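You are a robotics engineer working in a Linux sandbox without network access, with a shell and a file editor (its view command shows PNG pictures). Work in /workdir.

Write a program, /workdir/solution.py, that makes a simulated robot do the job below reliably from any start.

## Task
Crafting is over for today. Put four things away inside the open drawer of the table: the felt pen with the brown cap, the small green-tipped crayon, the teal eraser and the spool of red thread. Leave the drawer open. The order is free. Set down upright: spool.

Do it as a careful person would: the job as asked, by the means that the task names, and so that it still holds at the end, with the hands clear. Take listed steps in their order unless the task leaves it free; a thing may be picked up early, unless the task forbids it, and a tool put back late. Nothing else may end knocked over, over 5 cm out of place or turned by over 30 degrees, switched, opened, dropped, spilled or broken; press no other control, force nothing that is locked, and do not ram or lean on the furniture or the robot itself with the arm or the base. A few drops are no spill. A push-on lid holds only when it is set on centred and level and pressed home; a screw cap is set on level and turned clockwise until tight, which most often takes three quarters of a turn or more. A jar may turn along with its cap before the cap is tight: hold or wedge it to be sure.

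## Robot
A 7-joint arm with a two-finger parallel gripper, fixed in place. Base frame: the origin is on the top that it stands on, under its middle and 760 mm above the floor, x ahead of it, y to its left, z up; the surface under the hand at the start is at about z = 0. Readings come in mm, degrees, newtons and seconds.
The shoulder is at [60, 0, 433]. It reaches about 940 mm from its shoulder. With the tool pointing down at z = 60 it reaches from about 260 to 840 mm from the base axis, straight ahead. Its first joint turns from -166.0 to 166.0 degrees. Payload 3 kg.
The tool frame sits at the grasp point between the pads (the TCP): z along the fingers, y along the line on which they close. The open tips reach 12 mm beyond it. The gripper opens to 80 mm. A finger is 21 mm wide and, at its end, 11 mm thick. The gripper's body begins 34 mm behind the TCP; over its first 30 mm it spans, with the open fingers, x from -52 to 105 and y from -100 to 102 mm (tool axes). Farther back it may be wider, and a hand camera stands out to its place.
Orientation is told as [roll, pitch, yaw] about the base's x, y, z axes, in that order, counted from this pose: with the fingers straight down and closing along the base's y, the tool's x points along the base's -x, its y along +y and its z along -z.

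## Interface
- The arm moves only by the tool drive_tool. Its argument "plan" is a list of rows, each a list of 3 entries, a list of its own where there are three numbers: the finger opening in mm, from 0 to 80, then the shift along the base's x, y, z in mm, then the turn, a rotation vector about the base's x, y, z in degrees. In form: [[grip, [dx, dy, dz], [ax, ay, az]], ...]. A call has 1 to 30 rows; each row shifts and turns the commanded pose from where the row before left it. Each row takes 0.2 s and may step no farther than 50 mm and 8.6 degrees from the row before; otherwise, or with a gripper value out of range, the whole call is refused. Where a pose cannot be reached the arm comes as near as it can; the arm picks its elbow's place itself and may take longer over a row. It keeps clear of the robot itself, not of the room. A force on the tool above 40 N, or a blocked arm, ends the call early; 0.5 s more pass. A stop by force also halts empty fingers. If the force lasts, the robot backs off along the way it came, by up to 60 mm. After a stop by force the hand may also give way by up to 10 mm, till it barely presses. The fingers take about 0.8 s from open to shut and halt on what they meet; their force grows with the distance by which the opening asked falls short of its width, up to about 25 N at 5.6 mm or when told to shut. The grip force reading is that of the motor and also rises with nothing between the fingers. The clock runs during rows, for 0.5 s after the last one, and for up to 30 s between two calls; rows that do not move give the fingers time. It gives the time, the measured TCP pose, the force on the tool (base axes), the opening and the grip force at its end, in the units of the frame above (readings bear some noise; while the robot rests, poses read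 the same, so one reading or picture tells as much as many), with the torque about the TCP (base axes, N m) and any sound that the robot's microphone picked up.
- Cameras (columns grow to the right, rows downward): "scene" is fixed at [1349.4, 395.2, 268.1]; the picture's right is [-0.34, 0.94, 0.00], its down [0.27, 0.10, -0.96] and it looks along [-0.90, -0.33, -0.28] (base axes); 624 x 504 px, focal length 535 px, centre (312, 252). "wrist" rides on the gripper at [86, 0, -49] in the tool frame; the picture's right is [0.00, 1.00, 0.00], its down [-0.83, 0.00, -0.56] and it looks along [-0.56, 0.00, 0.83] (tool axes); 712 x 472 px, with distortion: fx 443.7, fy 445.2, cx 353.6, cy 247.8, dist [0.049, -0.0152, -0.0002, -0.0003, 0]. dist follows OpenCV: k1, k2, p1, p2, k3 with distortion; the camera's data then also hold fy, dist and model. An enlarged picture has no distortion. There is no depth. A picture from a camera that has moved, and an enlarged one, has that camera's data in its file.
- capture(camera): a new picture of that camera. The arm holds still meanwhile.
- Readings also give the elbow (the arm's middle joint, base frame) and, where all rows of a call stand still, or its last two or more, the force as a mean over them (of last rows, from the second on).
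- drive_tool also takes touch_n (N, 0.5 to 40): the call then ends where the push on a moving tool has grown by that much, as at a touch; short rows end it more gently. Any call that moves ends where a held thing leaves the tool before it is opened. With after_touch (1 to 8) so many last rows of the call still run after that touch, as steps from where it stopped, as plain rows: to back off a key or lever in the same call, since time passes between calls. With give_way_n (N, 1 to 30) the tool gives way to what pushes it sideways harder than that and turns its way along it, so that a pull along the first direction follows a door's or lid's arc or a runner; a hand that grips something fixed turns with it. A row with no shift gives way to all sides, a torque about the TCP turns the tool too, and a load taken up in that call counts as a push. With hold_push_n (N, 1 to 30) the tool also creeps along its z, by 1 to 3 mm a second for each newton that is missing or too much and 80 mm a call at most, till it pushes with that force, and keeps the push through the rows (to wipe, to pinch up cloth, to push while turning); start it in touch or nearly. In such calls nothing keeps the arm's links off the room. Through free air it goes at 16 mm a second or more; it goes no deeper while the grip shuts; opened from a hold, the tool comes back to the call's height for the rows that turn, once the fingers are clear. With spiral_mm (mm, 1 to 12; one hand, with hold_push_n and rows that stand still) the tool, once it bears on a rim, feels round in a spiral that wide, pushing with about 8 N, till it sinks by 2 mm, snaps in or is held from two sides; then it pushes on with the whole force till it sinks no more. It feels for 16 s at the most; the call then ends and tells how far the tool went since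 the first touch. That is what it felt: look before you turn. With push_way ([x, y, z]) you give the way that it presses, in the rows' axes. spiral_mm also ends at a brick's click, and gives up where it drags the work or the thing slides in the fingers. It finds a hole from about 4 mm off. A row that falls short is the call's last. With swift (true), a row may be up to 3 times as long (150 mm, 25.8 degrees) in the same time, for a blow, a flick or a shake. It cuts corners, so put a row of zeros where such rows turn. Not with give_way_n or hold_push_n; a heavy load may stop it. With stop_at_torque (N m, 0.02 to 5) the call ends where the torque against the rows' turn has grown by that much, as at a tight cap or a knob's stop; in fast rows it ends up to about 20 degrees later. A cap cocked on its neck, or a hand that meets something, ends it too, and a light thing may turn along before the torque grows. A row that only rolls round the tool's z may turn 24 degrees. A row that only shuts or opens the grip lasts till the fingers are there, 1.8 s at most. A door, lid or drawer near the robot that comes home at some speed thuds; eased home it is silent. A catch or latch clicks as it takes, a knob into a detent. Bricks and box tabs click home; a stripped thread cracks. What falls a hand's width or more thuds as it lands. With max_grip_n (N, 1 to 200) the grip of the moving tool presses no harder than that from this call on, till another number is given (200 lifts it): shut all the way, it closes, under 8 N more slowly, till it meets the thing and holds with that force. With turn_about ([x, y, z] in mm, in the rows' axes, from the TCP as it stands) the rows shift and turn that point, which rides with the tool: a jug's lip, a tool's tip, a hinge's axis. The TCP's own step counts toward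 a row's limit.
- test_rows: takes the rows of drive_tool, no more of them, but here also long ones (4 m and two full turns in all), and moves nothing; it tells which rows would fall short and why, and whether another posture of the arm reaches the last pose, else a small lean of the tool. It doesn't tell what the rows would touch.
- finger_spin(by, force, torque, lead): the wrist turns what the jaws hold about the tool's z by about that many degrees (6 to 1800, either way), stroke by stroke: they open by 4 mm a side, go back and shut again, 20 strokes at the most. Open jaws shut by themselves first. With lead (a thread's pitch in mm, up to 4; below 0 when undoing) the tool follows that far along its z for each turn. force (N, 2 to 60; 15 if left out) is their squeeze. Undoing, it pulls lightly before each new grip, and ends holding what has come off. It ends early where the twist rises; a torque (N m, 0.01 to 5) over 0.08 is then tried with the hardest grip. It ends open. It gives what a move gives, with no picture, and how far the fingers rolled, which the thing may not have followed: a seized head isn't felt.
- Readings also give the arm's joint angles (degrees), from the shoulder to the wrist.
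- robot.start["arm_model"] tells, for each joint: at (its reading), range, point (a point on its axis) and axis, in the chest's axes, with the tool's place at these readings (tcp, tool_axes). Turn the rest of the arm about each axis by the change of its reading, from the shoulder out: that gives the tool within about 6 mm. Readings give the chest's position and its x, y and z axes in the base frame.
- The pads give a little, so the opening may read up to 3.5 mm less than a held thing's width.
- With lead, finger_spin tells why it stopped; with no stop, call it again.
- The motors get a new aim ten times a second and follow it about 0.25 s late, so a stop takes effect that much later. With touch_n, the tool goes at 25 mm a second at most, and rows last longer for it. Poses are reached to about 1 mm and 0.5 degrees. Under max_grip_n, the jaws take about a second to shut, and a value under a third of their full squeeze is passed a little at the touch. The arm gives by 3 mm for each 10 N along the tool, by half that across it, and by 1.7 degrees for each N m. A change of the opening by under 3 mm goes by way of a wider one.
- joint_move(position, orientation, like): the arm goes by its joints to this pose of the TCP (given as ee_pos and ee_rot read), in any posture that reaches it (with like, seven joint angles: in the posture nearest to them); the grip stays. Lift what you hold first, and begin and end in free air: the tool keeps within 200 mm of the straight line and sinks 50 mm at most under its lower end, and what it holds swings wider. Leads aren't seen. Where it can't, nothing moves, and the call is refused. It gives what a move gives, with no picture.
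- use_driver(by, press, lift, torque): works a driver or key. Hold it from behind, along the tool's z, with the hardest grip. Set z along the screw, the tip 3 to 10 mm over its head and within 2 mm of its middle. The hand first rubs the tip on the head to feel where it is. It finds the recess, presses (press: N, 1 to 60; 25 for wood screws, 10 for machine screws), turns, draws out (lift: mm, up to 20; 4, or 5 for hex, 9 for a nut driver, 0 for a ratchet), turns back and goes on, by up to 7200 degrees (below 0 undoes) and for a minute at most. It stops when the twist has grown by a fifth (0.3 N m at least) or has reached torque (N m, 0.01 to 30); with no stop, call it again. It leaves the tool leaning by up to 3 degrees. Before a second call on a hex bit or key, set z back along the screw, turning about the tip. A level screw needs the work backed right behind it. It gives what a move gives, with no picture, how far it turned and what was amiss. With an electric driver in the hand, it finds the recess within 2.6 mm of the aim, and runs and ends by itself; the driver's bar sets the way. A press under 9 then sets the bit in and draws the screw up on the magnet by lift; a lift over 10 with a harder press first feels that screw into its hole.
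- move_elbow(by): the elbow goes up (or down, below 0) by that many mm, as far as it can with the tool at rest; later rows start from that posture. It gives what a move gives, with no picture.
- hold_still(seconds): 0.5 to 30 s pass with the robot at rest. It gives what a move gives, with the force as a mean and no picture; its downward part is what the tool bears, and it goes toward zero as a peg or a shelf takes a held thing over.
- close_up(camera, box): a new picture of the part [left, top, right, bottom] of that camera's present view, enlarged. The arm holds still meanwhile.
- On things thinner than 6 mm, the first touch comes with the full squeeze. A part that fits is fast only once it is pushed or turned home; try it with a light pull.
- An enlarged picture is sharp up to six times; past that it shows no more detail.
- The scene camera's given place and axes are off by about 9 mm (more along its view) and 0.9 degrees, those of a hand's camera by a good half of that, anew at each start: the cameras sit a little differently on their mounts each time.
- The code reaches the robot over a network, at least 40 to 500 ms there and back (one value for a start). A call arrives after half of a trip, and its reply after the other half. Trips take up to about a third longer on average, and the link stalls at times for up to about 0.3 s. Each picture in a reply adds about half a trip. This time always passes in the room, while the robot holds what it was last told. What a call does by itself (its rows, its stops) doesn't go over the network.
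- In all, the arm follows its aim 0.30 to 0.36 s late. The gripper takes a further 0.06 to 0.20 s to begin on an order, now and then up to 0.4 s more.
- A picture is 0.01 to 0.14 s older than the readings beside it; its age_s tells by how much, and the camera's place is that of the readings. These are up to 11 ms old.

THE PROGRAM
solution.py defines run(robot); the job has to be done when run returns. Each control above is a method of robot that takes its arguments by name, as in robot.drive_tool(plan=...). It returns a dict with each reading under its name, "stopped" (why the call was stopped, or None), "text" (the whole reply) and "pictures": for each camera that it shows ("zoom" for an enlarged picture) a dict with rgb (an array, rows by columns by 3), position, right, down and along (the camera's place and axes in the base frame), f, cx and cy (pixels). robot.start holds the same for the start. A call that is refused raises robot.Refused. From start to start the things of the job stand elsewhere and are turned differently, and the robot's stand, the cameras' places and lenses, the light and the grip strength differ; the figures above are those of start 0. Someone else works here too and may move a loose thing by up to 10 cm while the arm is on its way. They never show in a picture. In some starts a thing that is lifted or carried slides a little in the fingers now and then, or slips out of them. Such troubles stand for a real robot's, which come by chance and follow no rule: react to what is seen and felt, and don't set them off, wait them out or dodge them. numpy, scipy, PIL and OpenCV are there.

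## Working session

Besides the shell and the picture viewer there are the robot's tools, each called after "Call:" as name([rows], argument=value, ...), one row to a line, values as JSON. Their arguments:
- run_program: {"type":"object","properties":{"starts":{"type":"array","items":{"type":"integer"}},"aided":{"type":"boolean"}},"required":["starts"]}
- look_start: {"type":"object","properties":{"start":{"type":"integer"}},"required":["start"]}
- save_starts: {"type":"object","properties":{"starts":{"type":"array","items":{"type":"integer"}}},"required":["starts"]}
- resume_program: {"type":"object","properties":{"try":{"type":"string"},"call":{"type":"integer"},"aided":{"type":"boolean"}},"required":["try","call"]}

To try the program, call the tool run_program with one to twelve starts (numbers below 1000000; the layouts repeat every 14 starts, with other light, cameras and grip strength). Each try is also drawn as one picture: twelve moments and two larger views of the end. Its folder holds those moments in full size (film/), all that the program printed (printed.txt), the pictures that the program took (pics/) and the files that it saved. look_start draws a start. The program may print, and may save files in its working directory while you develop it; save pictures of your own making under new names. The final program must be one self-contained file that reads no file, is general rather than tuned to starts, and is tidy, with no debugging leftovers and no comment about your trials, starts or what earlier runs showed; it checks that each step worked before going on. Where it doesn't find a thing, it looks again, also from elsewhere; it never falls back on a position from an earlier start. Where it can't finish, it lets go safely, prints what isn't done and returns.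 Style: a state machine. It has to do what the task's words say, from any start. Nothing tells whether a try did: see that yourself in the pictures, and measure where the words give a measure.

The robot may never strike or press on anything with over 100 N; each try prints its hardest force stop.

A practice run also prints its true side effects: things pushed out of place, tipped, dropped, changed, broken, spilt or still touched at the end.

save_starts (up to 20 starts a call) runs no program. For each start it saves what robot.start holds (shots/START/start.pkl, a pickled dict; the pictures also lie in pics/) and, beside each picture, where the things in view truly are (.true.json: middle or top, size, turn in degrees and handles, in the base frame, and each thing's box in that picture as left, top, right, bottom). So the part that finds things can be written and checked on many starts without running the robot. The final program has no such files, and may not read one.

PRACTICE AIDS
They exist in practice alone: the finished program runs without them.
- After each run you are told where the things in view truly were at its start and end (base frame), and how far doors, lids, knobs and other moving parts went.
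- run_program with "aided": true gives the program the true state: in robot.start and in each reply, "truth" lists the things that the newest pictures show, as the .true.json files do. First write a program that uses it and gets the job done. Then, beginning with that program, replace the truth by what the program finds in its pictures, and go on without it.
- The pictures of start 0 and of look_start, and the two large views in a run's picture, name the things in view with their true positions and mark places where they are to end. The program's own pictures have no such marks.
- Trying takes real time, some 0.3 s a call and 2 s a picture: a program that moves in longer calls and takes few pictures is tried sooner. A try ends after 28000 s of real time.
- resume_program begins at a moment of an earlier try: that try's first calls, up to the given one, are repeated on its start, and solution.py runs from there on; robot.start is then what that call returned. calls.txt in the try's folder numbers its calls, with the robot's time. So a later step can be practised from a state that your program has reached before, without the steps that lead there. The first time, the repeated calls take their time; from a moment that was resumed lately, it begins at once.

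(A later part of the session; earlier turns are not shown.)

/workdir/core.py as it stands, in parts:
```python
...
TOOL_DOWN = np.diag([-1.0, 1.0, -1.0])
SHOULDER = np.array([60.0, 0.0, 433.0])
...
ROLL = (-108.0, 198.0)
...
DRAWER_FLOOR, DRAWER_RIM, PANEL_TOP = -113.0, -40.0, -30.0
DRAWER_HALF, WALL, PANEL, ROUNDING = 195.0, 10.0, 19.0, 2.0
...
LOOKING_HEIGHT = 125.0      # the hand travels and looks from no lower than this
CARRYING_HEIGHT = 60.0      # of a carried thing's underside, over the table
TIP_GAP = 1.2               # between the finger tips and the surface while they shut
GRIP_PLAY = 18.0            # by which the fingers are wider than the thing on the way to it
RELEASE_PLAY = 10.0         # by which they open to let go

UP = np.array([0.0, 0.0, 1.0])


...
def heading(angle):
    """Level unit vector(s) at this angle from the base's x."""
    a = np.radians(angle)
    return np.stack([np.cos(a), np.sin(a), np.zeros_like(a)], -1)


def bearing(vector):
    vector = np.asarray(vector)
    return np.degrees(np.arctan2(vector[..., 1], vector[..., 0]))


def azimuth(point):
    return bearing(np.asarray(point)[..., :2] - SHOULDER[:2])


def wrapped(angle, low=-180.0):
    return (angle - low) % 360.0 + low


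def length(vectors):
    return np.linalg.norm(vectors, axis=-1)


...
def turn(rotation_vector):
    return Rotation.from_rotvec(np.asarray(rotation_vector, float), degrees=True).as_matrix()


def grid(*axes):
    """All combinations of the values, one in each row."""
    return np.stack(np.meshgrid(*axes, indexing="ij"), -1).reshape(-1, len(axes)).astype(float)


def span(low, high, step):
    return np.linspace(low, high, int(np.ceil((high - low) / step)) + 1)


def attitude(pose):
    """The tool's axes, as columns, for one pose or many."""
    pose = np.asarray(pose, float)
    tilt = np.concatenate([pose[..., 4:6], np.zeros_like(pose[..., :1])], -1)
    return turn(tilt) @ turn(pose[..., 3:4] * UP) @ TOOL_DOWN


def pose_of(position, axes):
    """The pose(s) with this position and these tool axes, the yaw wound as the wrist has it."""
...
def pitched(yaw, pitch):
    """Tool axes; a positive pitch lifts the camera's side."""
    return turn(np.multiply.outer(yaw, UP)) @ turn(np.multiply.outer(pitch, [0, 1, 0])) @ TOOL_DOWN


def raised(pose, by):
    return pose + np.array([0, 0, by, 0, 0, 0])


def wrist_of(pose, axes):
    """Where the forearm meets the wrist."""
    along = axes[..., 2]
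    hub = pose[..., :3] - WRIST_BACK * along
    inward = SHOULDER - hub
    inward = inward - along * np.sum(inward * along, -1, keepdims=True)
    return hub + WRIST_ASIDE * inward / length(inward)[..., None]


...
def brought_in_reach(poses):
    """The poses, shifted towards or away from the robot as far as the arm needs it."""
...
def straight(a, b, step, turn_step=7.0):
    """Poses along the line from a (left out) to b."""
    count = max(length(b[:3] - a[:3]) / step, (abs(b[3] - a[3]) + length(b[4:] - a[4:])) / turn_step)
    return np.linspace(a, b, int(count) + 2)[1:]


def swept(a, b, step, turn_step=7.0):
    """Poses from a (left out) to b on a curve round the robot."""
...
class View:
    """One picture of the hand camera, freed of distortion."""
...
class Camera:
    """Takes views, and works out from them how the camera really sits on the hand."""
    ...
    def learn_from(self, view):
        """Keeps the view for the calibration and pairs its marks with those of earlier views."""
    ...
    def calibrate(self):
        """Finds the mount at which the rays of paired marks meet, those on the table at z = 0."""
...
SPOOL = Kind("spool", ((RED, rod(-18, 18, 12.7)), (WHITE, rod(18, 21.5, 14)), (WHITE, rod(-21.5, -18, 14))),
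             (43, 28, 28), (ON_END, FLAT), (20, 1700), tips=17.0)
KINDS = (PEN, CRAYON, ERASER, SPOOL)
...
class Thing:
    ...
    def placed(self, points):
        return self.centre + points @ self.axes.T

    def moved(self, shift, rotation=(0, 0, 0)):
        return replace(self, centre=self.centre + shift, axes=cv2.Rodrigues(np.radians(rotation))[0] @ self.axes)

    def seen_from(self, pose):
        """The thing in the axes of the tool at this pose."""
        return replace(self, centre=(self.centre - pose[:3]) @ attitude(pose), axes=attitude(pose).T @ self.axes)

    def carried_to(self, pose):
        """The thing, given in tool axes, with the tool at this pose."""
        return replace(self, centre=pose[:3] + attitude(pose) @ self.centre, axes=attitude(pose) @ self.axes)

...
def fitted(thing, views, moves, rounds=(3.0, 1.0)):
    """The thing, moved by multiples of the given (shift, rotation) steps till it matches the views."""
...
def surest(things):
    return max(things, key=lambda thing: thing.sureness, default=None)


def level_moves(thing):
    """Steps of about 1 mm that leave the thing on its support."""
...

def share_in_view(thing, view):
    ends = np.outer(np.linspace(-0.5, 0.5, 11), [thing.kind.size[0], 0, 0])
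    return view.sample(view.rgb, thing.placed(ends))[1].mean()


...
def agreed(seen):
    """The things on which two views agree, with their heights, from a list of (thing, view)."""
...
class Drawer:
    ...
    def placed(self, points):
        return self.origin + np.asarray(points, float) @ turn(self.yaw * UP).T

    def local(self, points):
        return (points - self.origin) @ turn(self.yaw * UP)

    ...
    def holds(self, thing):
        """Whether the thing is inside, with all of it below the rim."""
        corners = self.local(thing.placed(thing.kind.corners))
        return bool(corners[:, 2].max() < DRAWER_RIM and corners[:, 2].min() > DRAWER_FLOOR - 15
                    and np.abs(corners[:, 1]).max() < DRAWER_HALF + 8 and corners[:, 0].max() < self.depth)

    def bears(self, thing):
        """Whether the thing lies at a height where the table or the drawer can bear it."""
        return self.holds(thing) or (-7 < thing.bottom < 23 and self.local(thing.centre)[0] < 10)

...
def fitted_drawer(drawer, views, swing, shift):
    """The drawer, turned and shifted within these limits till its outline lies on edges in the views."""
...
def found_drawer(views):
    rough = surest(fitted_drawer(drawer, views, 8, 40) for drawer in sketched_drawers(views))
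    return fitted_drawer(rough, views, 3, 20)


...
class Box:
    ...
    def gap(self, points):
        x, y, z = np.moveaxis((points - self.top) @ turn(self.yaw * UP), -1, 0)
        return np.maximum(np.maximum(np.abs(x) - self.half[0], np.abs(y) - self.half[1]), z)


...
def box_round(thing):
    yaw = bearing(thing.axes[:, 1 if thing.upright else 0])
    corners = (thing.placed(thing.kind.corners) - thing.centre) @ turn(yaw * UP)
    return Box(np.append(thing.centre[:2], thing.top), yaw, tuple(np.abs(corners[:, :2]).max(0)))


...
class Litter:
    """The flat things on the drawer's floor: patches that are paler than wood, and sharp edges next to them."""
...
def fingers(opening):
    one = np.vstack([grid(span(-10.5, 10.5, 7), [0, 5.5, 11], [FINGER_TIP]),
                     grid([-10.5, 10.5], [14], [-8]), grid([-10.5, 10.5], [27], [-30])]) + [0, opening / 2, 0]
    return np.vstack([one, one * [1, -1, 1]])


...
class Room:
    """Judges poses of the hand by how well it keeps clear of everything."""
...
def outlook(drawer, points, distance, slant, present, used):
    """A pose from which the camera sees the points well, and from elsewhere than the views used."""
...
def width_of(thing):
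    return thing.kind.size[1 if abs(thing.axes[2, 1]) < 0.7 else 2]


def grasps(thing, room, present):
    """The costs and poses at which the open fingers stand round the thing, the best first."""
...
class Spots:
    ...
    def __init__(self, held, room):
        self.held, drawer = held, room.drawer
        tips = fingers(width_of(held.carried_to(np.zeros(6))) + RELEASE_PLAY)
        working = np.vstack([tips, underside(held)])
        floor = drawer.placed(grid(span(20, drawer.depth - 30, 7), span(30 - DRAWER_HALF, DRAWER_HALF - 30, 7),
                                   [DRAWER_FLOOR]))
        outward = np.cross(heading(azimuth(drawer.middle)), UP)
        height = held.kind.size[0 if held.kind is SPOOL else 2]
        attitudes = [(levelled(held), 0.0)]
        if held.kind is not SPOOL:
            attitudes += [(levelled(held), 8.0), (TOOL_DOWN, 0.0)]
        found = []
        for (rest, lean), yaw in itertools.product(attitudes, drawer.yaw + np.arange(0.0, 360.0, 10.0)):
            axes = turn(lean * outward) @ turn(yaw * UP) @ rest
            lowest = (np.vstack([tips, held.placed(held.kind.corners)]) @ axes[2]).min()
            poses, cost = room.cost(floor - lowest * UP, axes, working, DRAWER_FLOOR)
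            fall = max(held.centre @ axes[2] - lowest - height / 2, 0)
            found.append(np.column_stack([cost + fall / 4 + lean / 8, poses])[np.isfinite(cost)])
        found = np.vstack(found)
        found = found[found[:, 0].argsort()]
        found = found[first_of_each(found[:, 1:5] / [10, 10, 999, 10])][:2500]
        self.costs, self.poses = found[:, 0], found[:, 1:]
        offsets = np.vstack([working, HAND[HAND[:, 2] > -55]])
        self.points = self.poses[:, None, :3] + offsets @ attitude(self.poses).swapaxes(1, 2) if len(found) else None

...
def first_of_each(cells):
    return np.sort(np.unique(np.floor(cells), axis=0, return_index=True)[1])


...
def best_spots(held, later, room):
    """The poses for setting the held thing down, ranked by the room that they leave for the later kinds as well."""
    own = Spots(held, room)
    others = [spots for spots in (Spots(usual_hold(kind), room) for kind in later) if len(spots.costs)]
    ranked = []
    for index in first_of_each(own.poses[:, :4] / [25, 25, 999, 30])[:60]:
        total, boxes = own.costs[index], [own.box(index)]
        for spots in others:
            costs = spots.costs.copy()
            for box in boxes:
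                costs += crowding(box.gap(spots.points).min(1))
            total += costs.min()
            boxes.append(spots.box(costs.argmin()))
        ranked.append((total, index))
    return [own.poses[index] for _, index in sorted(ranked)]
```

View /workdir/viz/a.png

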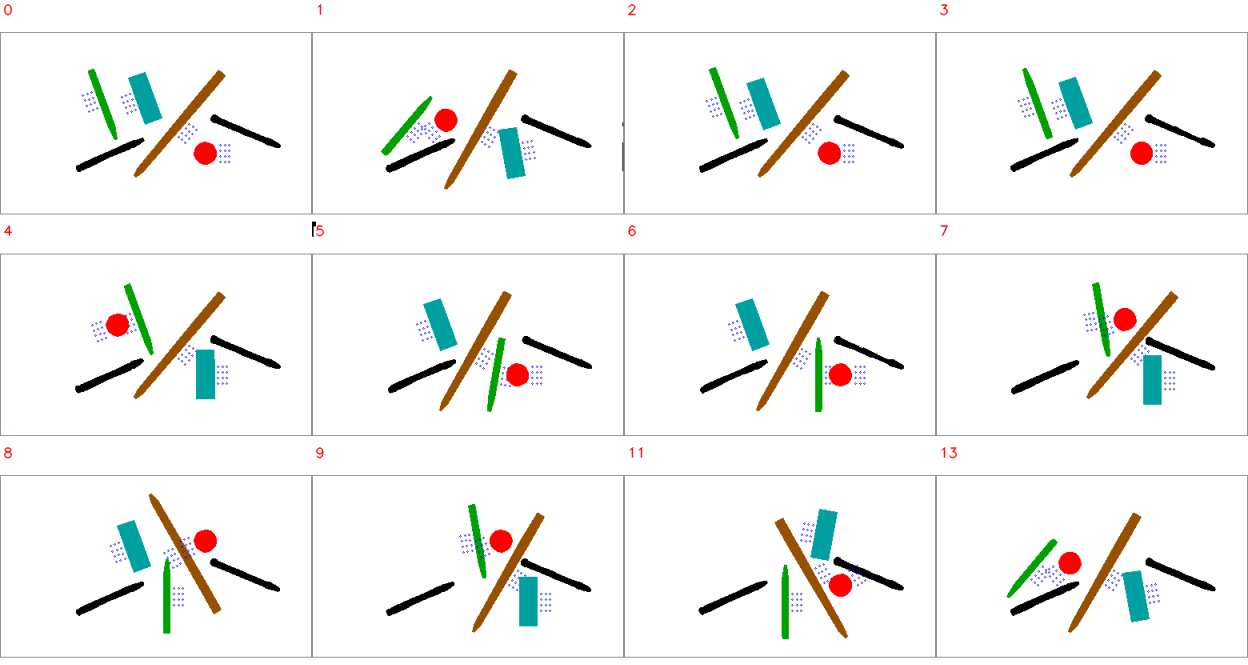

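```bash
cd /workdir && cat > src/20_arm.py <<'E'


# ---------------------------------------------------------------- the arm

class Arm:
    """Moves the hand along poses and keeps the newest readings."""

    def __init__(self, robot):
        self.robot = robot
        self.reading = robot.start
        self.grip = float(np.clip(self.width, 0, 80))

    @property
    def pose(self):
        axes = Rotation.from_euler("xyz", self.reading["ee_rot"], degrees=True).as_matrix()
        return pose_of(np.array(self.reading["ee_pos"], float), axes @ TOOL_DOWN)

    @property
    def width(self):
        return float(self.reading["gripper_width"])

    @property
    def twisted(self):
        return abs(self.reading["joint angles"][2]) > 30

    def plan(self, path):
        """The rows that lead from the first pose through the others."""
        axes = attitude(path)
        turns = Rotation.from_matrix(axes[1:] @ axes[:-1].swapaxes(1, 2)).as_rotvec(degrees=True)
        return [[self.grip, s.tolist(), t.tolist()] for s, t in zip(np.diff(path[:, :3], axis=0), turns)]

    def follow(self, poses, grip=None, touch=None):
        """Goes through the poses. False if the arm was stopped or fell short."""
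        if grip is not None:
            self.grip = float(np.clip(grip, 0, 80))
        path = [self.pose]
        for pose in poses:
            path.extend(straight(path[-1], pose, 49.0, 8.4))
        options = {} if touch is None else {"touch_n": touch}
        for first in range(0, len(path) - 1, 30):
            part = np.array(path[first:first + 31])
            self.reading = self.robot.drive_tool(plan=self.plan(part), **options)
            if self.reading["stopped"] or length(self.pose[:3] - part[-1, :3]) > 8:
                return False
        return True

    def go(self, pose, step, grip=None, touch=None):
        """Goes straight to the pose in rows of this length."""
        return self.follow(straight(self.pose, pose, step), grip, touch)

    def set_grip(self, opening):
        self.follow([self.pose], grip=opening)

    def swing(self, pose):
        """Goes by the joints to the pose, with the elbow up and the arm untwisted."""
        like = np.array(self.robot.start["joint angles"], float)
        like[[0, 2, 4, 6]] = azimuth(pose), 0, 0, azimuth(pose) - pose[3]
        angles = Rotation.from_matrix(attitude(pose) @ TOOL_DOWN).as_euler("xyz", degrees=True)
        try:
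            self.reading = self.robot.joint_move(position=pose[:3].tolist(), orientation=angles.tolist(),
                                                 like=like.tolist())
        except self.robot.Refused:
            return False
        return not self.reading["stopped"]

    def can_follow(self, poses):
        """Asks the robot whether it reaches all of the poses."""
        path = np.vstack([self.pose, poses])
        chosen = np.unique(np.linspace(0, len(path) - 1, 31).round().astype(int))
        return not self.robot.test_rows(plan=self.plan(path[chosen])).get("would fall short")
E
python3 - <<'E'
s=open('src/60_plan.py').read()
s=s.replace("found = found[first_of_each(found[:, 1:5] / [10, 10, 999, 10])][:2500]","found = found[first_of_each(found[:, 1:5] / [10, 10, 999, 20])][:900]")
s=s.replace("[25, 25, 999, 30])[:60]","[25, 25, 999, 30])[:40]")
s=s.replace('''        x, y, z = np.moveaxis((points - self.top) @ turn(self.yaw * UP), -1, 0)
''','''        x, y, z = np.tensordot(turn(self.yaw * UP), points - self.top, (0, -1))
''')
s=s.replace('''        height = held.kind.size[0 if held.kind is SPOOL else 2]
''','''        height = held.kind.size[0 if held.kind is SPOOL else 2]
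''')
open('src/60_plan.py','w').write(s)
s=open('src/10_head.py').read()
s=s.replace('''def wrist_of(''','''def at_least(pose, height):
    return raised(pose, max(height - pose[2], 0))


def wrist_of(''')
open('src/10_head.py','w').write(s)
E
cat > src/70_job.py <<'E'


# ---------------------------------------------------------------- the job

class State(Enum):
    SURVEY = auto()
    INSPECT = auto()
    CHOOSE = auto()
    SEARCH = auto()
    LOCATE = auto()
    APPROACH = auto()
    GRIP = auto()
    CARRY = auto()
    SET_DOWN = auto()
    LET_GO = auto()
    FINISH = auto()
    DONE = auto()


@dataclass(eq=False)
class Errand:
    """What is known of one of the things to put away."""
    kind: Kind
    thing: Thing = None                             # where it was last seen or left
    leads: list = field(default_factory=list)       # where to look for it, the likeliest first
    doubles: list = field(default_factory=list)     # other things that look like it
    refused: list = field(default_factory=list)     # poses that the hand could not take
    stowed: bool = False
    deferred: bool = False
    tries: int = 0
    searches: int = 0

    @property
    def open(self):
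        return not self.stowed and self.tries < MOST_TRIES and self.searches <= MOST_SEARCHES

    def is_double(self, thing):
        return any(length(thing.centre - other.centre) < 25 for other in self.doubles)

    def allows(self, pose):
        return not any(length(pose[:2] - other[:2]) < 6 and length(pose[3:] - other[3:]) < 8 for other in self.refused)


class Job:
    """The state machine: each state is a method that returns the next state."""

    def __init__(self, robot):
        self.robot, self.arm, self.camera = robot, Arm(robot), Camera()
        self.errands = [Errand(kind) for kind in KINDS]
        self.errand = self.drawer = self.litter = None
        self.grasp = self.held = self.spot = None
        self.surveys = 0

    def run(self):
        state = State.SURVEY
        for step in itertools.count():
            if step == MOST_STEPS:
                state = State.FINISH
            state = getattr(self, state.name.lower())()
            if state is State.DONE:
                return

    # ---- moving and looking

    def rise(self):
        """Takes the hand straight up to where it can travel."""
        if self.arm.pose[2] < LOOKING_HEIGHT - 10:
            self.arm.go(brought_in_reach(at_least(self.arm.pose, LOOKING_HEIGHT)), 25)

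    def untwist(self):
        """Takes the hand up and the arm into its plain posture."""
        self.rise()
        angle = azimuth(self.arm.pose)
        place = SHOULDER * [1, 1, 0] + 420 * heading(angle) + 270 * UP
        ready = np.array([*place, np.clip(self.arm.pose[3], angle - 60, angle + 150), 0, 0])
        self.arm.go(ready, 40)
        self.arm.swing(ready)

    def travel(self, pose, grip):
        """Takes the empty hand to a pose over the things."""
        self.rise()
        if self.arm.follow(swept(self.arm.pose, pose, 45), grip):
            return True
        self.untwist()
        return self.arm.follow(swept(self.arm.pose, pose, 45), grip)

    def look(self):
        return View(self.robot.capture(camera="wrist")["pictures"]["wrist"], self.arm.width, self.camera)

    def look_at(self, points, distance, slant, used):
        pose = outlook(self.drawer, points, distance, slant, self.arm.pose, used)
        if pose is not None:
            self.travel(pose, grip=0)
        return self.look()

    def look_round(self):
        """Views of all that is within reach; each round takes them from other places than the one before."""
        angles = np.arange(-110.0, 111.0, 22.0) * (-1 if azimuth(self.arm.pose) > 0 else 1)
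        pitches = np.resize(np.roll([28.0, 8.0], self.surveys), len(angles))
        poses = pose_of(SHOULDER * [1, 1, 0] + 380 * heading(angles) + 430 * UP, pitched(angles, pitches))
        self.surveys += 1
        self.travel(poses[np.abs(angles - azimuth(self.arm.pose)).argmin()], grip=0)
        self.travel(poses[0], grip=0)
        views = []
        for pose in poses:
            if not self.arm.swing(pose):
                self.travel(pose, grip=0)
            views.append(self.look())
        return views

    def look_into_drawer(self):
        xs, ys = np.array([10, self.drawer.depth - 30]), np.array([-1, 1]) * (DRAWER_HALF - 20)
        floor = grid(span(*xs, 50), span(*ys, 90), [DRAWER_FLOOR])
        rim = grid(xs + [-10, 50], ys * 1.2, [DRAWER_RIM])
        views = []
        for _ in range(2):
            views.append(self.look_at(self.drawer.placed(np.vstack([floor, rim])), 430, 18, views))
        return views

    def sightings(self, errand, view):
        return [(thing, view) for thing in sightings(errand.kind, view, self.drawer.supports)
                if not errand.is_double(thing)]

    def leads_in(self, errand, views):
        """The places in the views that are worth a close look; those that two views agree on come first."""
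        seen = [entry for view in views for entry in self.sightings(errand, view)]
        twice = sorted(agreed(seen), key=lambda thing: -thing.sureness)
        errand.doubles += [thing for thing in twice if thing.sureness > SURE and not self.drawer.bears(thing)]
        once = sorted((thing for thing, _ in seen), key=lambda thing: -thing.sureness)
        leads = []
        for thing in twice + once:
            if thing.sureness > SURE and all(length(thing.centre - other.centre) > 55 for other in leads + errand.doubles):
                leads.append(thing)
        return leads

    def room(self, with_others=True):
        others = [errand.thing for errand in self.errands if errand is not self.errand and errand.thing
                  and (errand.stowed or with_others)]
        return Room(self.drawer, [self.litter] + [box_round(thing) for thing in others])

    def holding(self):
        return self.arm.width > 4.0

    def lost(self, thing):
        """The thing is not where it should be: it has to be looked for round this place."""
        self.held = None
        self.errand.stowed = False
        self.errand.thing, self.errand.leads = thing, [thing]
        return State.LOCATE

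    def dropped(self):
        """The thing has left the fingers and lies somewhere under them."""
        print(f"The {self.errand.kind.name} slipped out of the fingers.")
        thing = self.held.carried_to(self.arm.pose)
        level = DRAWER_FLOOR if self.drawer.local(thing.centre)[0] > 0 else 0.0
        return self.lost(thing.moved((level - thing.bottom) * UP))

    # ---- the states

    def survey(self):
        """Looks round, calibrates the camera, and finds the drawer and leads to the things."""
        views = self.look_round()
        for view in views:
            self.camera.learn_from(view)
        self.camera.calibrate()
        self.drawer = found_drawer(views)
        for view in self.look_into_drawer():
            self.camera.learn_from(view)
        self.camera.calibrate()
        close = self.camera.views[-2:]
        self.drawer = fitted_drawer(fitted_drawer(self.drawer, self.camera.views, 3, 20), close, 1.5, 8)
        if self.drawer.sureness < 0.45:
            self.drawer = None
            return State.SURVEY if self.surveys < 3 else State.FINISH
        self.litter = Litter(self.drawer, close)
        for errand in self.errands:
            errand.leads = self.leads_in(errand, views + close)
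            errand.thing = errand.leads[0] if errand.leads else None
        return State.CHOOSE

    def inspect(self):
        """Looks into the drawer: is all there that was put in, and where is room for more?"""
        views = self.look_into_drawer()
        self.litter = Litter(self.drawer, views)
        for errand in self.errands:
            if errand.stowed:
                thing = surest(tracked(errand.thing, view) for view in views)
                if thing.sureness > SURE and self.drawer.holds(thing):
                    errand.thing = thing
                else:
                    errand.stowed, errand.leads = False, [errand.thing]
                    self.errand = errand
                    return State.LOCATE
        return State.CHOOSE

    def choose(self):
        self.errand = next((errand for errand in self.errands if errand.open), None)
        if self.errand is None:
            return State.FINISH
        if self.arm.twisted:
            self.untwist()
        return State.LOCATE if self.errand.leads else State.SEARCH

    def search(self):
        """Looks for the thing: round its last place, in the drawer, and then everywhere."""
        errand = self.errand
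        errand.searches += 1
        if errand.searches > MOST_SEARCHES:
            return State.CHOOSE
        if errand.thing:
            views = []
            for _ in range(2):
                views.append(self.look_at(errand.thing.centre + grid([-180, 0, 180], [-180, 0, 180], [0]), 430, 25, views))
            errand.leads = self.leads_in(errand, views) or self.leads_in(errand, self.look_into_drawer())
        errand.leads = errand.leads or self.leads_in(errand, self.look_round())
        return State.CHOOSE

    def locate(self):
        """Takes close views of the likeliest place till two of them agree on the thing."""
        errand = self.errand
        lead = errand.leads.pop(0)
        views, seen, thing = [], [], None
        while thing is None and len(views) < (5 if seen else 2):
            target = surest(thing for thing, view in seen if view is views[-1]) or lead
            points = np.vstack([np.tile(target.centre, (8, 1)), target.centre + 110 * heading(np.arange(0, 360, 45))])
            views.append(self.look_at(points, 260, 30, views))
            seen += self.sightings(errand, views[-1])
            thing = surest(thing for thing in agreed(seen) if thing.sureness > SURE and self.drawer.bears(thing))
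        if thing is None:
            return State.CHOOSE
        errand.doubles += [other for other in errand.leads if length(other.centre - thing.centre) > 55]
        errand.thing, errand.leads = thing, []
        if self.drawer.holds(thing) and (thing.kind is not SPOOL or thing.upright):
            errand.stowed = True
            errand.tries += 1
            return State.CHOOSE
        return State.APPROACH

    def approach(self):
        """Plans the grip and the spot in the drawer, and takes the open hand close over the thing."""
        errand, thing = self.errand, self.errand.thing
        room = self.room()
        options = [(cost, pose) for cost, pose in grasps(thing, room, self.arm.pose) if errand.allows(pose)]
        if not errand.deferred and errand is not self.errands[-1]:
            alone = grasps(thing, self.room(with_others=False), self.arm.pose)
            if alone and (not options or options[0][0] > alone[0][0] + 1.0):
                errand.deferred, errand.leads = True, [thing]
                self.errands.sort(key=lambda other: other is errand)
                return State.CHOOSE
        errand.tries += 1
        self.grasp = next((pose for _, pose in options[:12] if self.arm.can_follow(
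            np.vstack([swept(self.arm.pose, at_least(pose, LOOKING_HEIGHT), 60, 20), pose]))), None)
        self.spot = None if self.grasp is None else self.spot_for(thing.seen_from(self.grasp))
        if self.spot is None or not errand.open:
            errand.leads = [thing]
            self.untwist()
            return State.CHOOSE
        hover = self.grasp - np.append(70 * attitude(self.grasp)[:, 2], np.zeros(3))
        if not (self.travel(at_least(hover, LOOKING_HEIGHT), width_of(thing) + GRIP_PLAY)
                and self.arm.go(hover, 10, touch=3)):
            errand.refused.append(self.grasp)
            return self.lost(thing)
        errand.thing = now = tracked(thing, self.look())
        if now.sureness < SURE or length(now.centre - thing.centre) > 8:
            return self.lost(now)
        swing = turn(wrapped(bearing(now.axes[:, 1]) - bearing(thing.axes[:, 1])) * UP)
        self.grasp = pose_of(now.centre + swing @ (self.grasp[:3] - thing.centre), swing @ attitude(self.grasp))
        return State.GRIP

    def spot_for(self, held):
        later = [errand.kind for errand in self.errands if errand.open and errand is not self.errand]
        return next(filter(self.errand.allows, best_spots(held, later, self.room())), None)

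    def grip(self):
        """Goes down round the thing, feels for the surface under it, and shuts the fingers."""
        errand, thing, arm = self.errand, self.errand.thing, self.arm
        arm.go(self.grasp - np.append(45 * attitude(self.grasp)[:, 2], np.zeros(3)), 10, touch=3)
        arm.go(raised(self.grasp, 0 if thing.upright else 4), 10, touch=3)
        if arm.pose[2] > self.grasp[2] + 5.5:
            errand.refused.append(self.grasp)
            return self.lost(thing)
        if not thing.upright:
            free = arm.go(raised(self.grasp, -5), 1, touch=2)
            arm.go(self.grasp if free else raised(arm.pose, TIP_GAP), 5)
        now = tracked(thing, self.look())
        if now.sureness < SURE / 2 or abs(now.seen_from(arm.pose).centre[1]) > GRIP_PLAY / 3:
            return self.lost(thing)
        arm.set_grip(0)
        if abs(arm.width - width_of(thing)) > 6 or not self.holding():
            arm.set_grip(max(arm.width, width_of(thing)) + RELEASE_PLAY)
            return self.lost(thing)
        self.held = thing.seen_from(arm.pose)
        self.held = self.held.moved([0, -self.held.centre[1], 0])
        return State.CARRY

    def carry(self):
        """Lifts the thing and takes it over its spot, keeping it over the table or the drawer all the way."""
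        arm = self.arm
        height = CARRYING_HEIGHT + arm.pose[2] - self.held.carried_to(arm.pose).bottom
        arm.go(brought_in_reach(at_least(arm.pose, height)), 12)
        if not self.holding():
            return self.dropped()
        self.look()
        above = at_least(self.spot, height)
        entry = np.append(self.drawer.placed([-45, self.drawer.local(above[:3])[1], height]), above[3:])
        entry[3] = azimuth(entry) + np.clip(entry[3] - azimuth(entry), *ROLL)
        arrived = arm.follow(np.vstack([swept(arm.pose, entry, 25), straight(entry, above, 25)]))
        if not self.holding():
            return self.dropped()
        self.look()
        return State.SET_DOWN

    def set_down(self):
        """Lowers the thing till it touches the floor."""
        arm = self.arm
        if arm.go(raised(self.spot, 7), 10, touch=3):
            arm.go(raised(self.spot, -6), 1, touch=2)
        if not self.holding():
            return self.dropped()
        self.look()
        return State.LET_GO

    def let_go(self):
        arm, errand = self.arm, self.errand
        thing = self.held.carried_to(arm.pose)
        arm.set_grip(arm.width + RELEASE_PLAY + 2)
        arm.go(raised(arm.pose, 30), 8)
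        self.held = None
        errand.thing = thing.moved((DRAWER_FLOOR - thing.bottom) * UP)
        if errand.kind is SPOOL:
            return self.lost(errand.thing)
        errand.stowed = True
        return State.INSPECT

    def finish(self):
        self.untwist()
        self.arm.set_grip(80)
        left = [errand.kind.name for errand in self.errands if not errand.stowed]
        print("Not put away: " + ", ".join(left) if left else "All four things are in the drawer.")
        return State.DONE


def run(robot):
    Job(robot).run()
E
python3 - <<'E'
s=open('/workdir/src/40_things.py').read()
s=s.replace('''def share_in_view(''','''def tracked(thing, view):
    """The thing as the view shows it, if it is still about where it was."""
    return fitted(thing, [view], level_moves(thing))


def share_in_view(''')
open('/workdir/src/40_things.py','w').write(s)
s=open('/workdir/src/10_head.py').read()
s=s.replace('''RELEASE_PLAY = 10.0         # by which they open to let go
''','''RELEASE_PLAY = 10.0         # by which they open to let go
SURE = 0.25                 # the sureness from which a thing counts as seen
MOST_TRIES, MOST_SEARCHES, MOST_STEPS = 10, 3, 300
''')
open('/workdir/src/10_head.py','w').write(s)
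E
cat > src/tail.py <<'E'


# ======== development log (not part of the final program)
import pickle, time, traceback
def run(robot):
    np.set_printoptions(precision=1,suppress=True,linewidth=200)
    job=Job(robot); LOG=[]; F=open('trace.txt','w'); cur=['']
    def P(*a): print(*a,file=F); F.flush()
    cap=robot.capture
    class Proxy:
        def __getattr__(s,n): return getattr(robot,n)
        def capture(s,**k):
            r=cap(**k); e=job.errand
            LOG.append(dict(tag=cur[0],pic=r['pictures']['wrist'],truth=r.get('truth'),pose=job.arm.pose,width=job.arm.width,
                kind=e.kind.name if e else None,thing=(e.thing.centre,e.thing.axes) if e and e.thing else None,held=(job.held.centre,job.held.axes) if job.held else None))
            P('   pic',len(LOG)-1,job.arm.pose); return r
        def drive_tool(s,**k):
            r=robot.drive_tool(**k)
            if r['stopped'] or r.get('sound') or k.get('touch_n'): P('   drive',len(k['plan']),k.get('touch_n'),r['ee_pos'],'w',r['gripper_width'],'F',r['contact_force'],(r['stopped'] or '')[:150],r.get('sound') or '')
            extra=[x for x in r if x not in KEYS]
            if extra: P('   keys',{x:r[x] for x in extra})
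            return r
        def joint_move(s,**k):
            try: return robot.joint_move(**k)
            except robot.Refused as e: P('   joint_move refused',str(e)[:150]); raise
        def test_rows(s,**k):
            r=robot.test_rows(**k)
            if 'every row' not in r['text']: P('   test',r['text'][:150])
            return r
    KEYS={'clock','ee_pos','ee_rot','contact_force','ft_torque','gripper_width','grasp_force','joint angles','elbow','chest position','chest axes','stopped','text','pictures','truth','mean force'}
    job.robot=job.arm.robot=Proxy()
    seq=[]
    def wrap(name):
        f=getattr(job,name)
        def g():
            cur[0]=name; t=time.process_time(); r=f(); e=job.errand; th=e.thing if e else None
            P(name,'->',r.name,'t',job.arm.reading['clock'],'cpu %.1f'%(time.process_time()-t),e.kind.name if e else '',*((th.centre,'yaw %.0f'%bearing(th.axes[:,0]),'up' if th.upright else '','s %.2f'%th.sureness) if th else ()),'w',job.arm.width,'j',np.int32(job.arm.reading['joint angles']))
            if name=='survey':
                P('  mount',job.camera.mount,'drawer',job.drawer)
                for e in job.errands: P('  ',e.kind.name,[(np.int32(x.centre).tolist(),round(x.sureness,2)) for x in e.leads],'dbl',[np.int32(x.centre).tolist() for x in e.doubles])
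            if name=='approach' and job.spot is not None: P('  grasp',job.grasp,'spot',job.spot,job.drawer.local(job.spot[:3]))
            if name!='choose': seq.append((e.kind.name[:2].upper()+':' if name=='locate' else '')+name[:3])
            return r
        setattr(job,name,g)
    for s in State:
        if s is not State.DONE: wrap(s.name.lower())
    try: job.run()
    except Exception: P(traceback.format_exc()); print('CRASH',traceback.format_exc()[-400:])
    print(' '.join(seq))
    d=job.drawer
    pickle.dump(dict(log=LOG,mount=job.camera.mount,drawer=(d.origin,d.yaw,d.depth) if d else None),open('log.pkl','wb'))
E
cat > build.sh <<'E'
#!/bin/bash
cd /workdir; cat src/[0-9][0-9]_*.py > core.py
if [ "$1" = dev ]; then cat core.py src/tail.py $2 > solution.py; fi
if [ "$1" = final ]; then cp core.py solution.py; fi
python3 -m py_compile core.py
E
./build.sh dev
```

```text
(no output)
```

Call:
run_program(starts=[0,7], aided=true)

```text
start 0: the program ran to its end; ended at 393 s after 214 calls; force stops 0; side effects: none; picture: runs/010_start0/film.png
truly, at the start (base frame, mm): felt pen middle [287.0, -252.0, 21.0], turned -127.0 degrees; table left drawer top [650.0, 200.0, -113.0], turned 180.0 degrees; crayon middle [613.0, 51.0, 4.0], turned -107.0 degrees; eraser middle [464.0, -14.0, 6.0], turned -117.0 degrees; thread spool middle [521.0, 40.0, 22.0], turned 30.0 degrees; card fence middle [349.0, -250.0, 16.0], turned 144.0 degrees; pen cap middle [224.0, -204.0, 22.0], turned -127.0 degrees
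truly, at the end (base frame, mm): felt pen middle [633.0, 249.0, -108.0], turned -40.0 degrees; table left drawer top [650.0, 200.0, -113.0], turned 180.0 degrees; crayon middle [613.0, 51.0, 4.0], turned -107.0 degrees; eraser middle [713.0, 209.0, -107.0], turned 110.0 degrees; thread spool middle [582.0, 271.0, -91.0], turned 60.0 degrees; pen cap middle [583.0, 189.0, -107.0], turned -40.0 degrees; crayon middle [539.0, 244.0, -109.0], turned 157.0 degrees; left table drawer middle [650.0, 213.0, -90.0], slid to 310.0 (shut 0.0, open 310.0)
truly, parts that move: glue gun trigger turns from 0 (shut) to 24 (open) degrees: -0 at the start, -0 to -0 on the way, -0 at the end; wire stand turns from 0 (shut) to 125 (open) degrees: -0 at the start, -0 to -0 on the way, -0 at the end; left table drawer slides from 0 (shut) to 310 (open) mm: 310 at the start, 310 to 310 on the way, 310 at the end; right table drawer slides from 0 (shut) to 310 (open) mm: 0 at the start, 0 to 0 on the way, 0 at the end
Not put away: crayon
sur FE:loc app gri car set let ins sea CR:loc sea sea sea ER:loc app gri ER:loc app SP:loc app gri car set let SP:loc ER:loc app gri car set let ins fin

start 7: the program ran to its end; ended at 612 s after 343 calls; force stops 0; side effects: none; picture: runs/010_start7/film.png
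truly, at the start (base frame, mm): felt pen middle [451.0, 96.0, 21.0], turned -82.0 degrees; table left drawer top [389.0, 672.0, -113.0], turned -135.0 degrees; crayon middle [341.0, 308.0, 4.0], turned -159.0 degrees; eraser middle [648.0, 480.0, 6.0], turned -146.0 degrees; thread spool middle [508.0, 402.0, 22.0], turned 83.0 degrees; pen cap middle [374.0, 85.0, 22.0], turned -82.0 degrees
truly, at the end (base frame, mm): felt pen middle [322.0, 683.0, -108.0], turned 15.0 degrees; table left drawer top [389.0, 672.0, -113.0], turned -135.0 degrees; crayon middle [341.0, 308.0, 4.0], turned -159.0 degrees; eraser middle [648.0, 480.0, 6.0], turned -146.0 degrees; thread spool middle [508.0, 402.0, 22.0], turned 83.0 degrees; glue gun plug middle [204.0, -515.0, 45.0], turned -135.0 degrees; glue gun cord middle [83.0, -342.0, 6.0]; socket switch middle [260.0, -570.0, 38.0], turned to -11.0 degrees (shut -11.0, open 11.0); pen cap middle [335.0, -359.0, 10.0], turned 134.0 degrees; pen cap middle [353.0, -383.0, 10.0], turned 135.0 degrees; glue gun middle [200.0, -156.0, 53.0], turned 29.0 degrees; pen cap middle [377.0, -401.0, 10.0], turned 135.0 degrees; pen cap middle [395.0, -425.0, 10.0], turned 136.0 degrees; hot glue stick middle [325.0, -236.0, 7.0], turned -49.0 degrees; glue gun trigger middle [207.0, -152.0, 29.0], turned to -0.0 degrees (shut 0.0, open 24.0); hot glue stick middle [348.0, -258.0, 7.0], turned -50.0 degrees
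truly, parts that move: glue gun trigger turns from 0 (shut) to 24 (open) degrees: -0 at the start, -0 to -0 on the way, -0 at the end; left table drawer slides from 0 (shut) to 310 (open) mm: 310 at the start, 310 to 310 on the way, 310 at the end; right table drawer slides from 0 (shut) to 310 (open) mm: 0 at the start, 0 to 0 on the way, 0 at the end; wire stand turns from 0 (shut) to 125 (open) degrees: -0 at the start, -0 to -0 on the way, -0 at the end; socket switch turns from -11 (shut) to 11 (open) degrees: -11 at the start, -11 to -11 on the way, -11 at the end
Not put away: crayon, eraser, spool
sur FE:loc app gri car set let ins sea sea CR:loc sea sea ER:loc sea ER:loc sea sea ER:loc sea SP:loc app SP:loc app SP:loc app SP:loc app SP:loc app SP:loc app SP:loc app SP:loc app SP:loc app SP:loc app fin
```

```bash
cd /workdir && grep -v "^   pic\|^choose" runs/010_start0/trace.txt | cut -c1-220 | head -70; echo; grep -v "^   pic\|^choose\|drive" runs/010_start7/trace.txt | cut -c1-200 | head -32
```

```text
   keys {"joints allow a turn about the tool's z of": [180.0, -270.0]}
   keys {"joints allow a turn about the tool's z of": [0.0, -200.0]}
   keys {"joints allow a turn about the tool's z of": [60.0, -310.0]}
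   keys {"joints allow a turn about the tool's z of": [50.0, -310.0]}
   keys {"joints allow a turn about the tool's z of": [160.0, -180.0]}
survey -> CHOOSE t 46.7 cpu 26.0  w 0.0 j [-17  42  48 100 -53  71 -36]
  mount [ 1.8  1.4 -2.2 -0.1 -0.   0.6] drawer Drawer(origin=array([650.4, 121. ,   0. ]), yaw=np.float64(90.125), depth=np.float64(235.6), sureness=0.69340980052948)
   felt pen [([273, -242, 21], 0.38)] dbl []
   crayon [] dbl [[619, 51, -6], [633, 58, -35]]
   eraser [([463, -14, 3], 0.74)] dbl []
   spool [([520, 40, 21], 0.69), ([-327, -599, 14], 0.81), ([-119, -575, 14], 0.43), ([716, -288, 21], 0.35)] dbl [[1, -587, 12], [5, -568, 45]]
   keys {"joints allow a turn about the tool's z of": [180.0, -180.0]}
   keys {"joints allow a turn about the tool's z of": [310.0, -60.0]}
   keys {"joints allow a turn about the tool's z of": [350.0, -20.0]}
locate -> APPROACH t 76.7 cpu 0.6 felt pen [ 273.4 -242.3   21.2] yaw 143  s 0.59 w 0.0 j [ -22    7  -21  160   12   13 -191]
   keys {"joints allow a turn about the tool's z of": [190.0, -250.0]}
   drive 3 3 [273.0, -242.5, 97.9] w 28.0 F [-0.6, 0.8, 0.2]  
   keys {"joints allow a turn about the tool's z of": [190.0, -260.0]}
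approach -> GRIP t 97.5 cpu 12.8 felt pen [ 274.5 -242.5   21.2] yaw 143  s 0.42 w 28.0 j [ -6  26 -24 154  84  10 -75]
  grasp [ 274.5 -242.5   28.8  -36.9    0.    -0. ] spot [622.6 237.2 -99.8  50.1   0.   -0. ] [116.2  27.5 -99.8]
   drive 3 3 [274.8, -243.0, 74.2] w 28.0 F [0.7, -0.6, 0.4]  
   keys {"joints allow a turn about the tool's z of": [200.0, -120.0]}
   drive 5 3 [274.3, -241.1, 32.9] w 28.0 F [-0.1, 0.4, -0.4]  
   keys {"joints allow a turn about the tool's z of": [290.0, -140.0]}
   drive 10 2 [274.1, -242.7, 28.9] w 28.0 F [-0.3, -1.2, 1.8] stopped in row 8: the force on the tool changed by as much as was asked; the commanded pose now lies on the row's line, as far along as the tool got 
   keys {"joints allow a turn about the tool's z of": [290.0, -140.0], 'stopped in row 8': "the force on the tool changed by as much as was asked; the commanded pose now lies on the row's line, as far along as the tool g
   keys {"joints allow a turn about the tool's z of": [290.0, -140.0]}
   keys {"joints allow a turn about the tool's z of": [290.0, -140.0]}
grip -> CARRY t 106.1 cpu 0.1 felt pen [ 274.5 -242.5   21.2] yaw 143  s 0.42 w 7.7 j [ -9  42 -20 143 106  14 -94]
   keys {"joints allow a turn about the tool's z of": [200.0, -120.0]}
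   keys {"joints allow a turn about the tool's z of": [190.0, -210.0]}
   keys {"joints allow a turn about the tool's z of": [180.0, -220.0]}
carry -> SET_DOWN t 115.7 cpu 0.1 felt pen [ 274.5 -242.5   21.2] yaw 143  s 0.42 w 7.7 j [ 44  48 -20 107  32  29 -48]
   drive 17 3 [621.9, 236.3, -93.4] w 7.7 F [0.0, 1.1, -0.7]  
   keys {"joints allow a turn about the tool's z of": [180.0, -210.0]}
   drive 13 2 [623.2, 237.0, -98.5] w 7.7 F [0.1, -0.5, 0.1] stopped in row 9: the force on the tool changed by as much as was asked; the commanded pose now lies on the row's line, as far along as the tool got 
   keys {"joints allow a turn about the tool's z of": [180.0, -210.0], 'stopped in row 9': "the force on the tool changed by as much as was asked; the commanded pose now lies on the row's line, as far along as the tool g
set_down -> LET_GO t 125.7 cpu 0.1 felt pen [ 274.5 -242.5   21.2] yaw 143  s 0.42 w 7.7 j [ 38  75 -14  87  37  22 -50]
   keys {"joints allow a turn about the tool's z of": [180.0, -210.0]}
   keys {"joints allow a turn about the tool's z of": [180.0, -210.0]}
let_go -> INSPECT t 128.4 cpu 0.0 felt pen [ 623.3  237.1 -107.5] yaw -130  s 0.42 w 20.0 j [ 39  70 -14  91  37  23 -50]
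   keys {"joints allow a turn about the tool's z of": [180.0, -210.0]}
   keys {"joints allow a turn about the tool's z of": [220.0, -160.0]}
   keys {"joints allow a turn about the tool's z of": [80.0, -310.0]}
inspect -> CHOOSE t 139.0 cpu 0.5 felt pen [ 623.3  238.  -107.5] yaw -130  s 0.61 w 0.0 j [ 64  37 -44 107  46  59  41]
   keys {"joints allow a turn about the tool's z of": [50.0, -320.0]}
   keys {"joints allow a turn about the tool's z of": [120.0, -270.0]}
   keys {"joints allow a turn about the tool's z of": [20.0, -230.0]}
search -> CHOOSE t 169.3 cpu 9.6 crayon w 0.0 j [-106  -24   -3  142   -1   70    1]
   keys {"joints allow a turn about the tool's z of": [350.0, -20.0]}
   keys {"joints allow a turn about the tool's z of": [320.0, -50.0]}
locate -> CHOOSE t 185.9 cpu 0.2 crayon w 0.0 j [ -92  -21  -35  164  -24   28 -165]
   keys {"joints allow a turn about the tool's z of": [260.0, -60.0]}
   keys {"joints allow a turn about the tool's z of": [120.0, -210.0]}
   keys {"joints allow a turn about the tool's z of": [120.0, -210.0]}
search -> CHOOSE t 214.3 cpu 7.0 crayon w 0.0 j [106 -11   3 128   0  90   0]
   keys {"joints allow a turn about the tool's z of": [10.0, -230.0]}
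   keys {"joints allow a turn about the tool's z of": [10.0, -230.0]}
search -> CHOOSE t 240.8 cpu 8.3 crayon w 0.0 j [-106  -24   -3  142   -1   70    0]
search -> CHOOSE t 240.8 cpu 0.0 crayon w 0.0 j [-106  -24   -3  142   -1   70    0]
   keys {"joints allow a turn about the tool's z of": [30.0, -340.0]}
   keys {"joints allow a turn about the tool's z of": [130.0, -240.0]}
locate -> APPROACH t 256.9 cpu 0.8 eraser [463.9 -14.5   4.6] yaw -117  s 0.73 w 0.0 j [-77  14  61 161 -47  17  14]
   keys {"joints allow a turn about the tool's z of": [230.0, -190.0]}
   drive 5 3 [464.0, -15.2, 82.0] w 39.9 F [-0.8, 0.0, 0.0]  
   keys {"joints allow a turn about the tool's z of": [230.0, -200.0]}
approach -> GRIP t 267.9 cpu 5.9 eraser [463.4 -12.8   4.6] yaw -117  s 0.79 w 39.9 j [-57  41  40 141 -80  25  -7]
  grasp [463.4 -12.8  11.6  62.6   0.   -0. ] spot [712.1 209.9 -99.8 -69.9   0.   -0. ] [ 88.7 -61.9 -99.8]
   drive 3 3 [463.8, -13.6, 56.1] w 39.9 F [1.1, 0.3, 0.6]  
   keys {"joints allow a turn about the tool's z of": [120.0, -200.0]}

   keys {"joints allow a turn about the tool's z of": [140.0, -240.0]}
   keys {"joints allow a turn about the tool's z of": [120.0, -210.0]}
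   keys {"joints allow a turn about the tool's z of": [80.0, -290.0]}
   keys {"joints allow a turn about the tool's z of": [30.0, -310.0]}
   keys {"joints allow a turn about the tool's z of": [170.0, -160.0]}
survey -> CHOOSE t 53.8 cpu 25.3  w 0.2 j [ 45  65  45  55 -58  86 -48]
  mount [ 4.9  1.7 -8.   0.1  0.6 -0.2] drawer Drawer(origin=array([445.3, 618.3,   0. ]), yaw=np.float64(135.25), depth=np.float64(235.20000000000002), sureness=0.6406121253967285)
   felt pen [([437, 94, 21], 0.43)] dbl []
   crayon [] dbl [[345, 310, -4]]
   eraser [([139, -190, 11], 0.39)] dbl []
   spool [([275, -581, 14], 0.76), ([787, 376, 21], 0.35)] dbl [[259, -561, 63], [393, -408, 57], [403, -426, 13], [397, -424, 6], [507, 407, -11], [471, -332, 49]]
   keys {"joints allow a turn about the tool's z of": [180.0, -180.0]}
   keys {"joints allow a turn about the tool's z of": [290.0, -80.0]}
   keys {"joints allow a turn about the tool's z of": [220.0, -150.0]}
locate -> APPROACH t 83.5 cpu 0.6 felt pen [436.8  95.2  21.7] yaw -172  s 0.44 w 0.2 j [ 46   4 -33 165  15  10 -62]
   keys {"joints allow a turn about the tool's z of": [160.0, -260.0]}
   keys {"joints allow a turn about the tool's z of": [170.0, -260.0]}
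approach -> GRIP t 94.7 cpu 6.2 felt pen [437.9  94.9  21.7] yaw -172  s 0.32 w 28.2 j [ 41  26 -16 149  55   9 -35]
  grasp [437.9  94.9  29.3   7.9   0.   -0. ] spot [324.1 670.6 -99.8 105.3   0.   -0. ] [122.9  48.1 -99.8]
   keys {"joints allow a turn about the tool's z of": [170.0, -270.0]}
   keys {"joints allow a turn about the tool's z of": [170.0, -270.0]}
   keys {"joints allow a turn about the tool's z of": [180.0, -280.0], 'stopped in row 8': "the force on the tool changed by as much as was asked; the commanded pose now lies on the row's line, as far
   keys {"joints allow a turn about the tool's z of": [180.0, -280.0]}
   keys {"joints allow a turn about the tool's z of": [180.0, -280.0]}
grip -> CARRY t 104.5 cpu 0.1 felt pen [437.9  94.9  21.7] yaw -172  s 0.32 w 7.8 j [ 25  40   0 139  68   0 -51]
   keys {"joints allow a turn about the tool's z of": [170.0, -270.0]}
   keys {"joints allow a turn about the tool's z of": [180.0, -190.0]}
carry -> SET_DOWN t 113.2 cpu 0.1 felt pen [437.9  94.9  21.7] yaw -172  s 0.32 w 7.8 j [ 75  61  -8  77  11  41 -42]
   keys {"joints allow a turn about the tool's z of": [170.0, -180.0]}
   keys {"joints allow a turn about the tool's z of": [160.0, -180.0], 'stopped in row 10': "the force on the tool changed by as much as was asked; the commanded pose now lies on the row's line, as fa
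set_down -> LET_GO t 123.5 cpu 0.0 felt pen [437.9  94.9  21.7] yaw -172  s 0.32 w 7.8 j [ 72  93  -7  43  10  43 -40]
   keys {"joints allow a turn about the tool's z of": [160.0, -180.0]}
```

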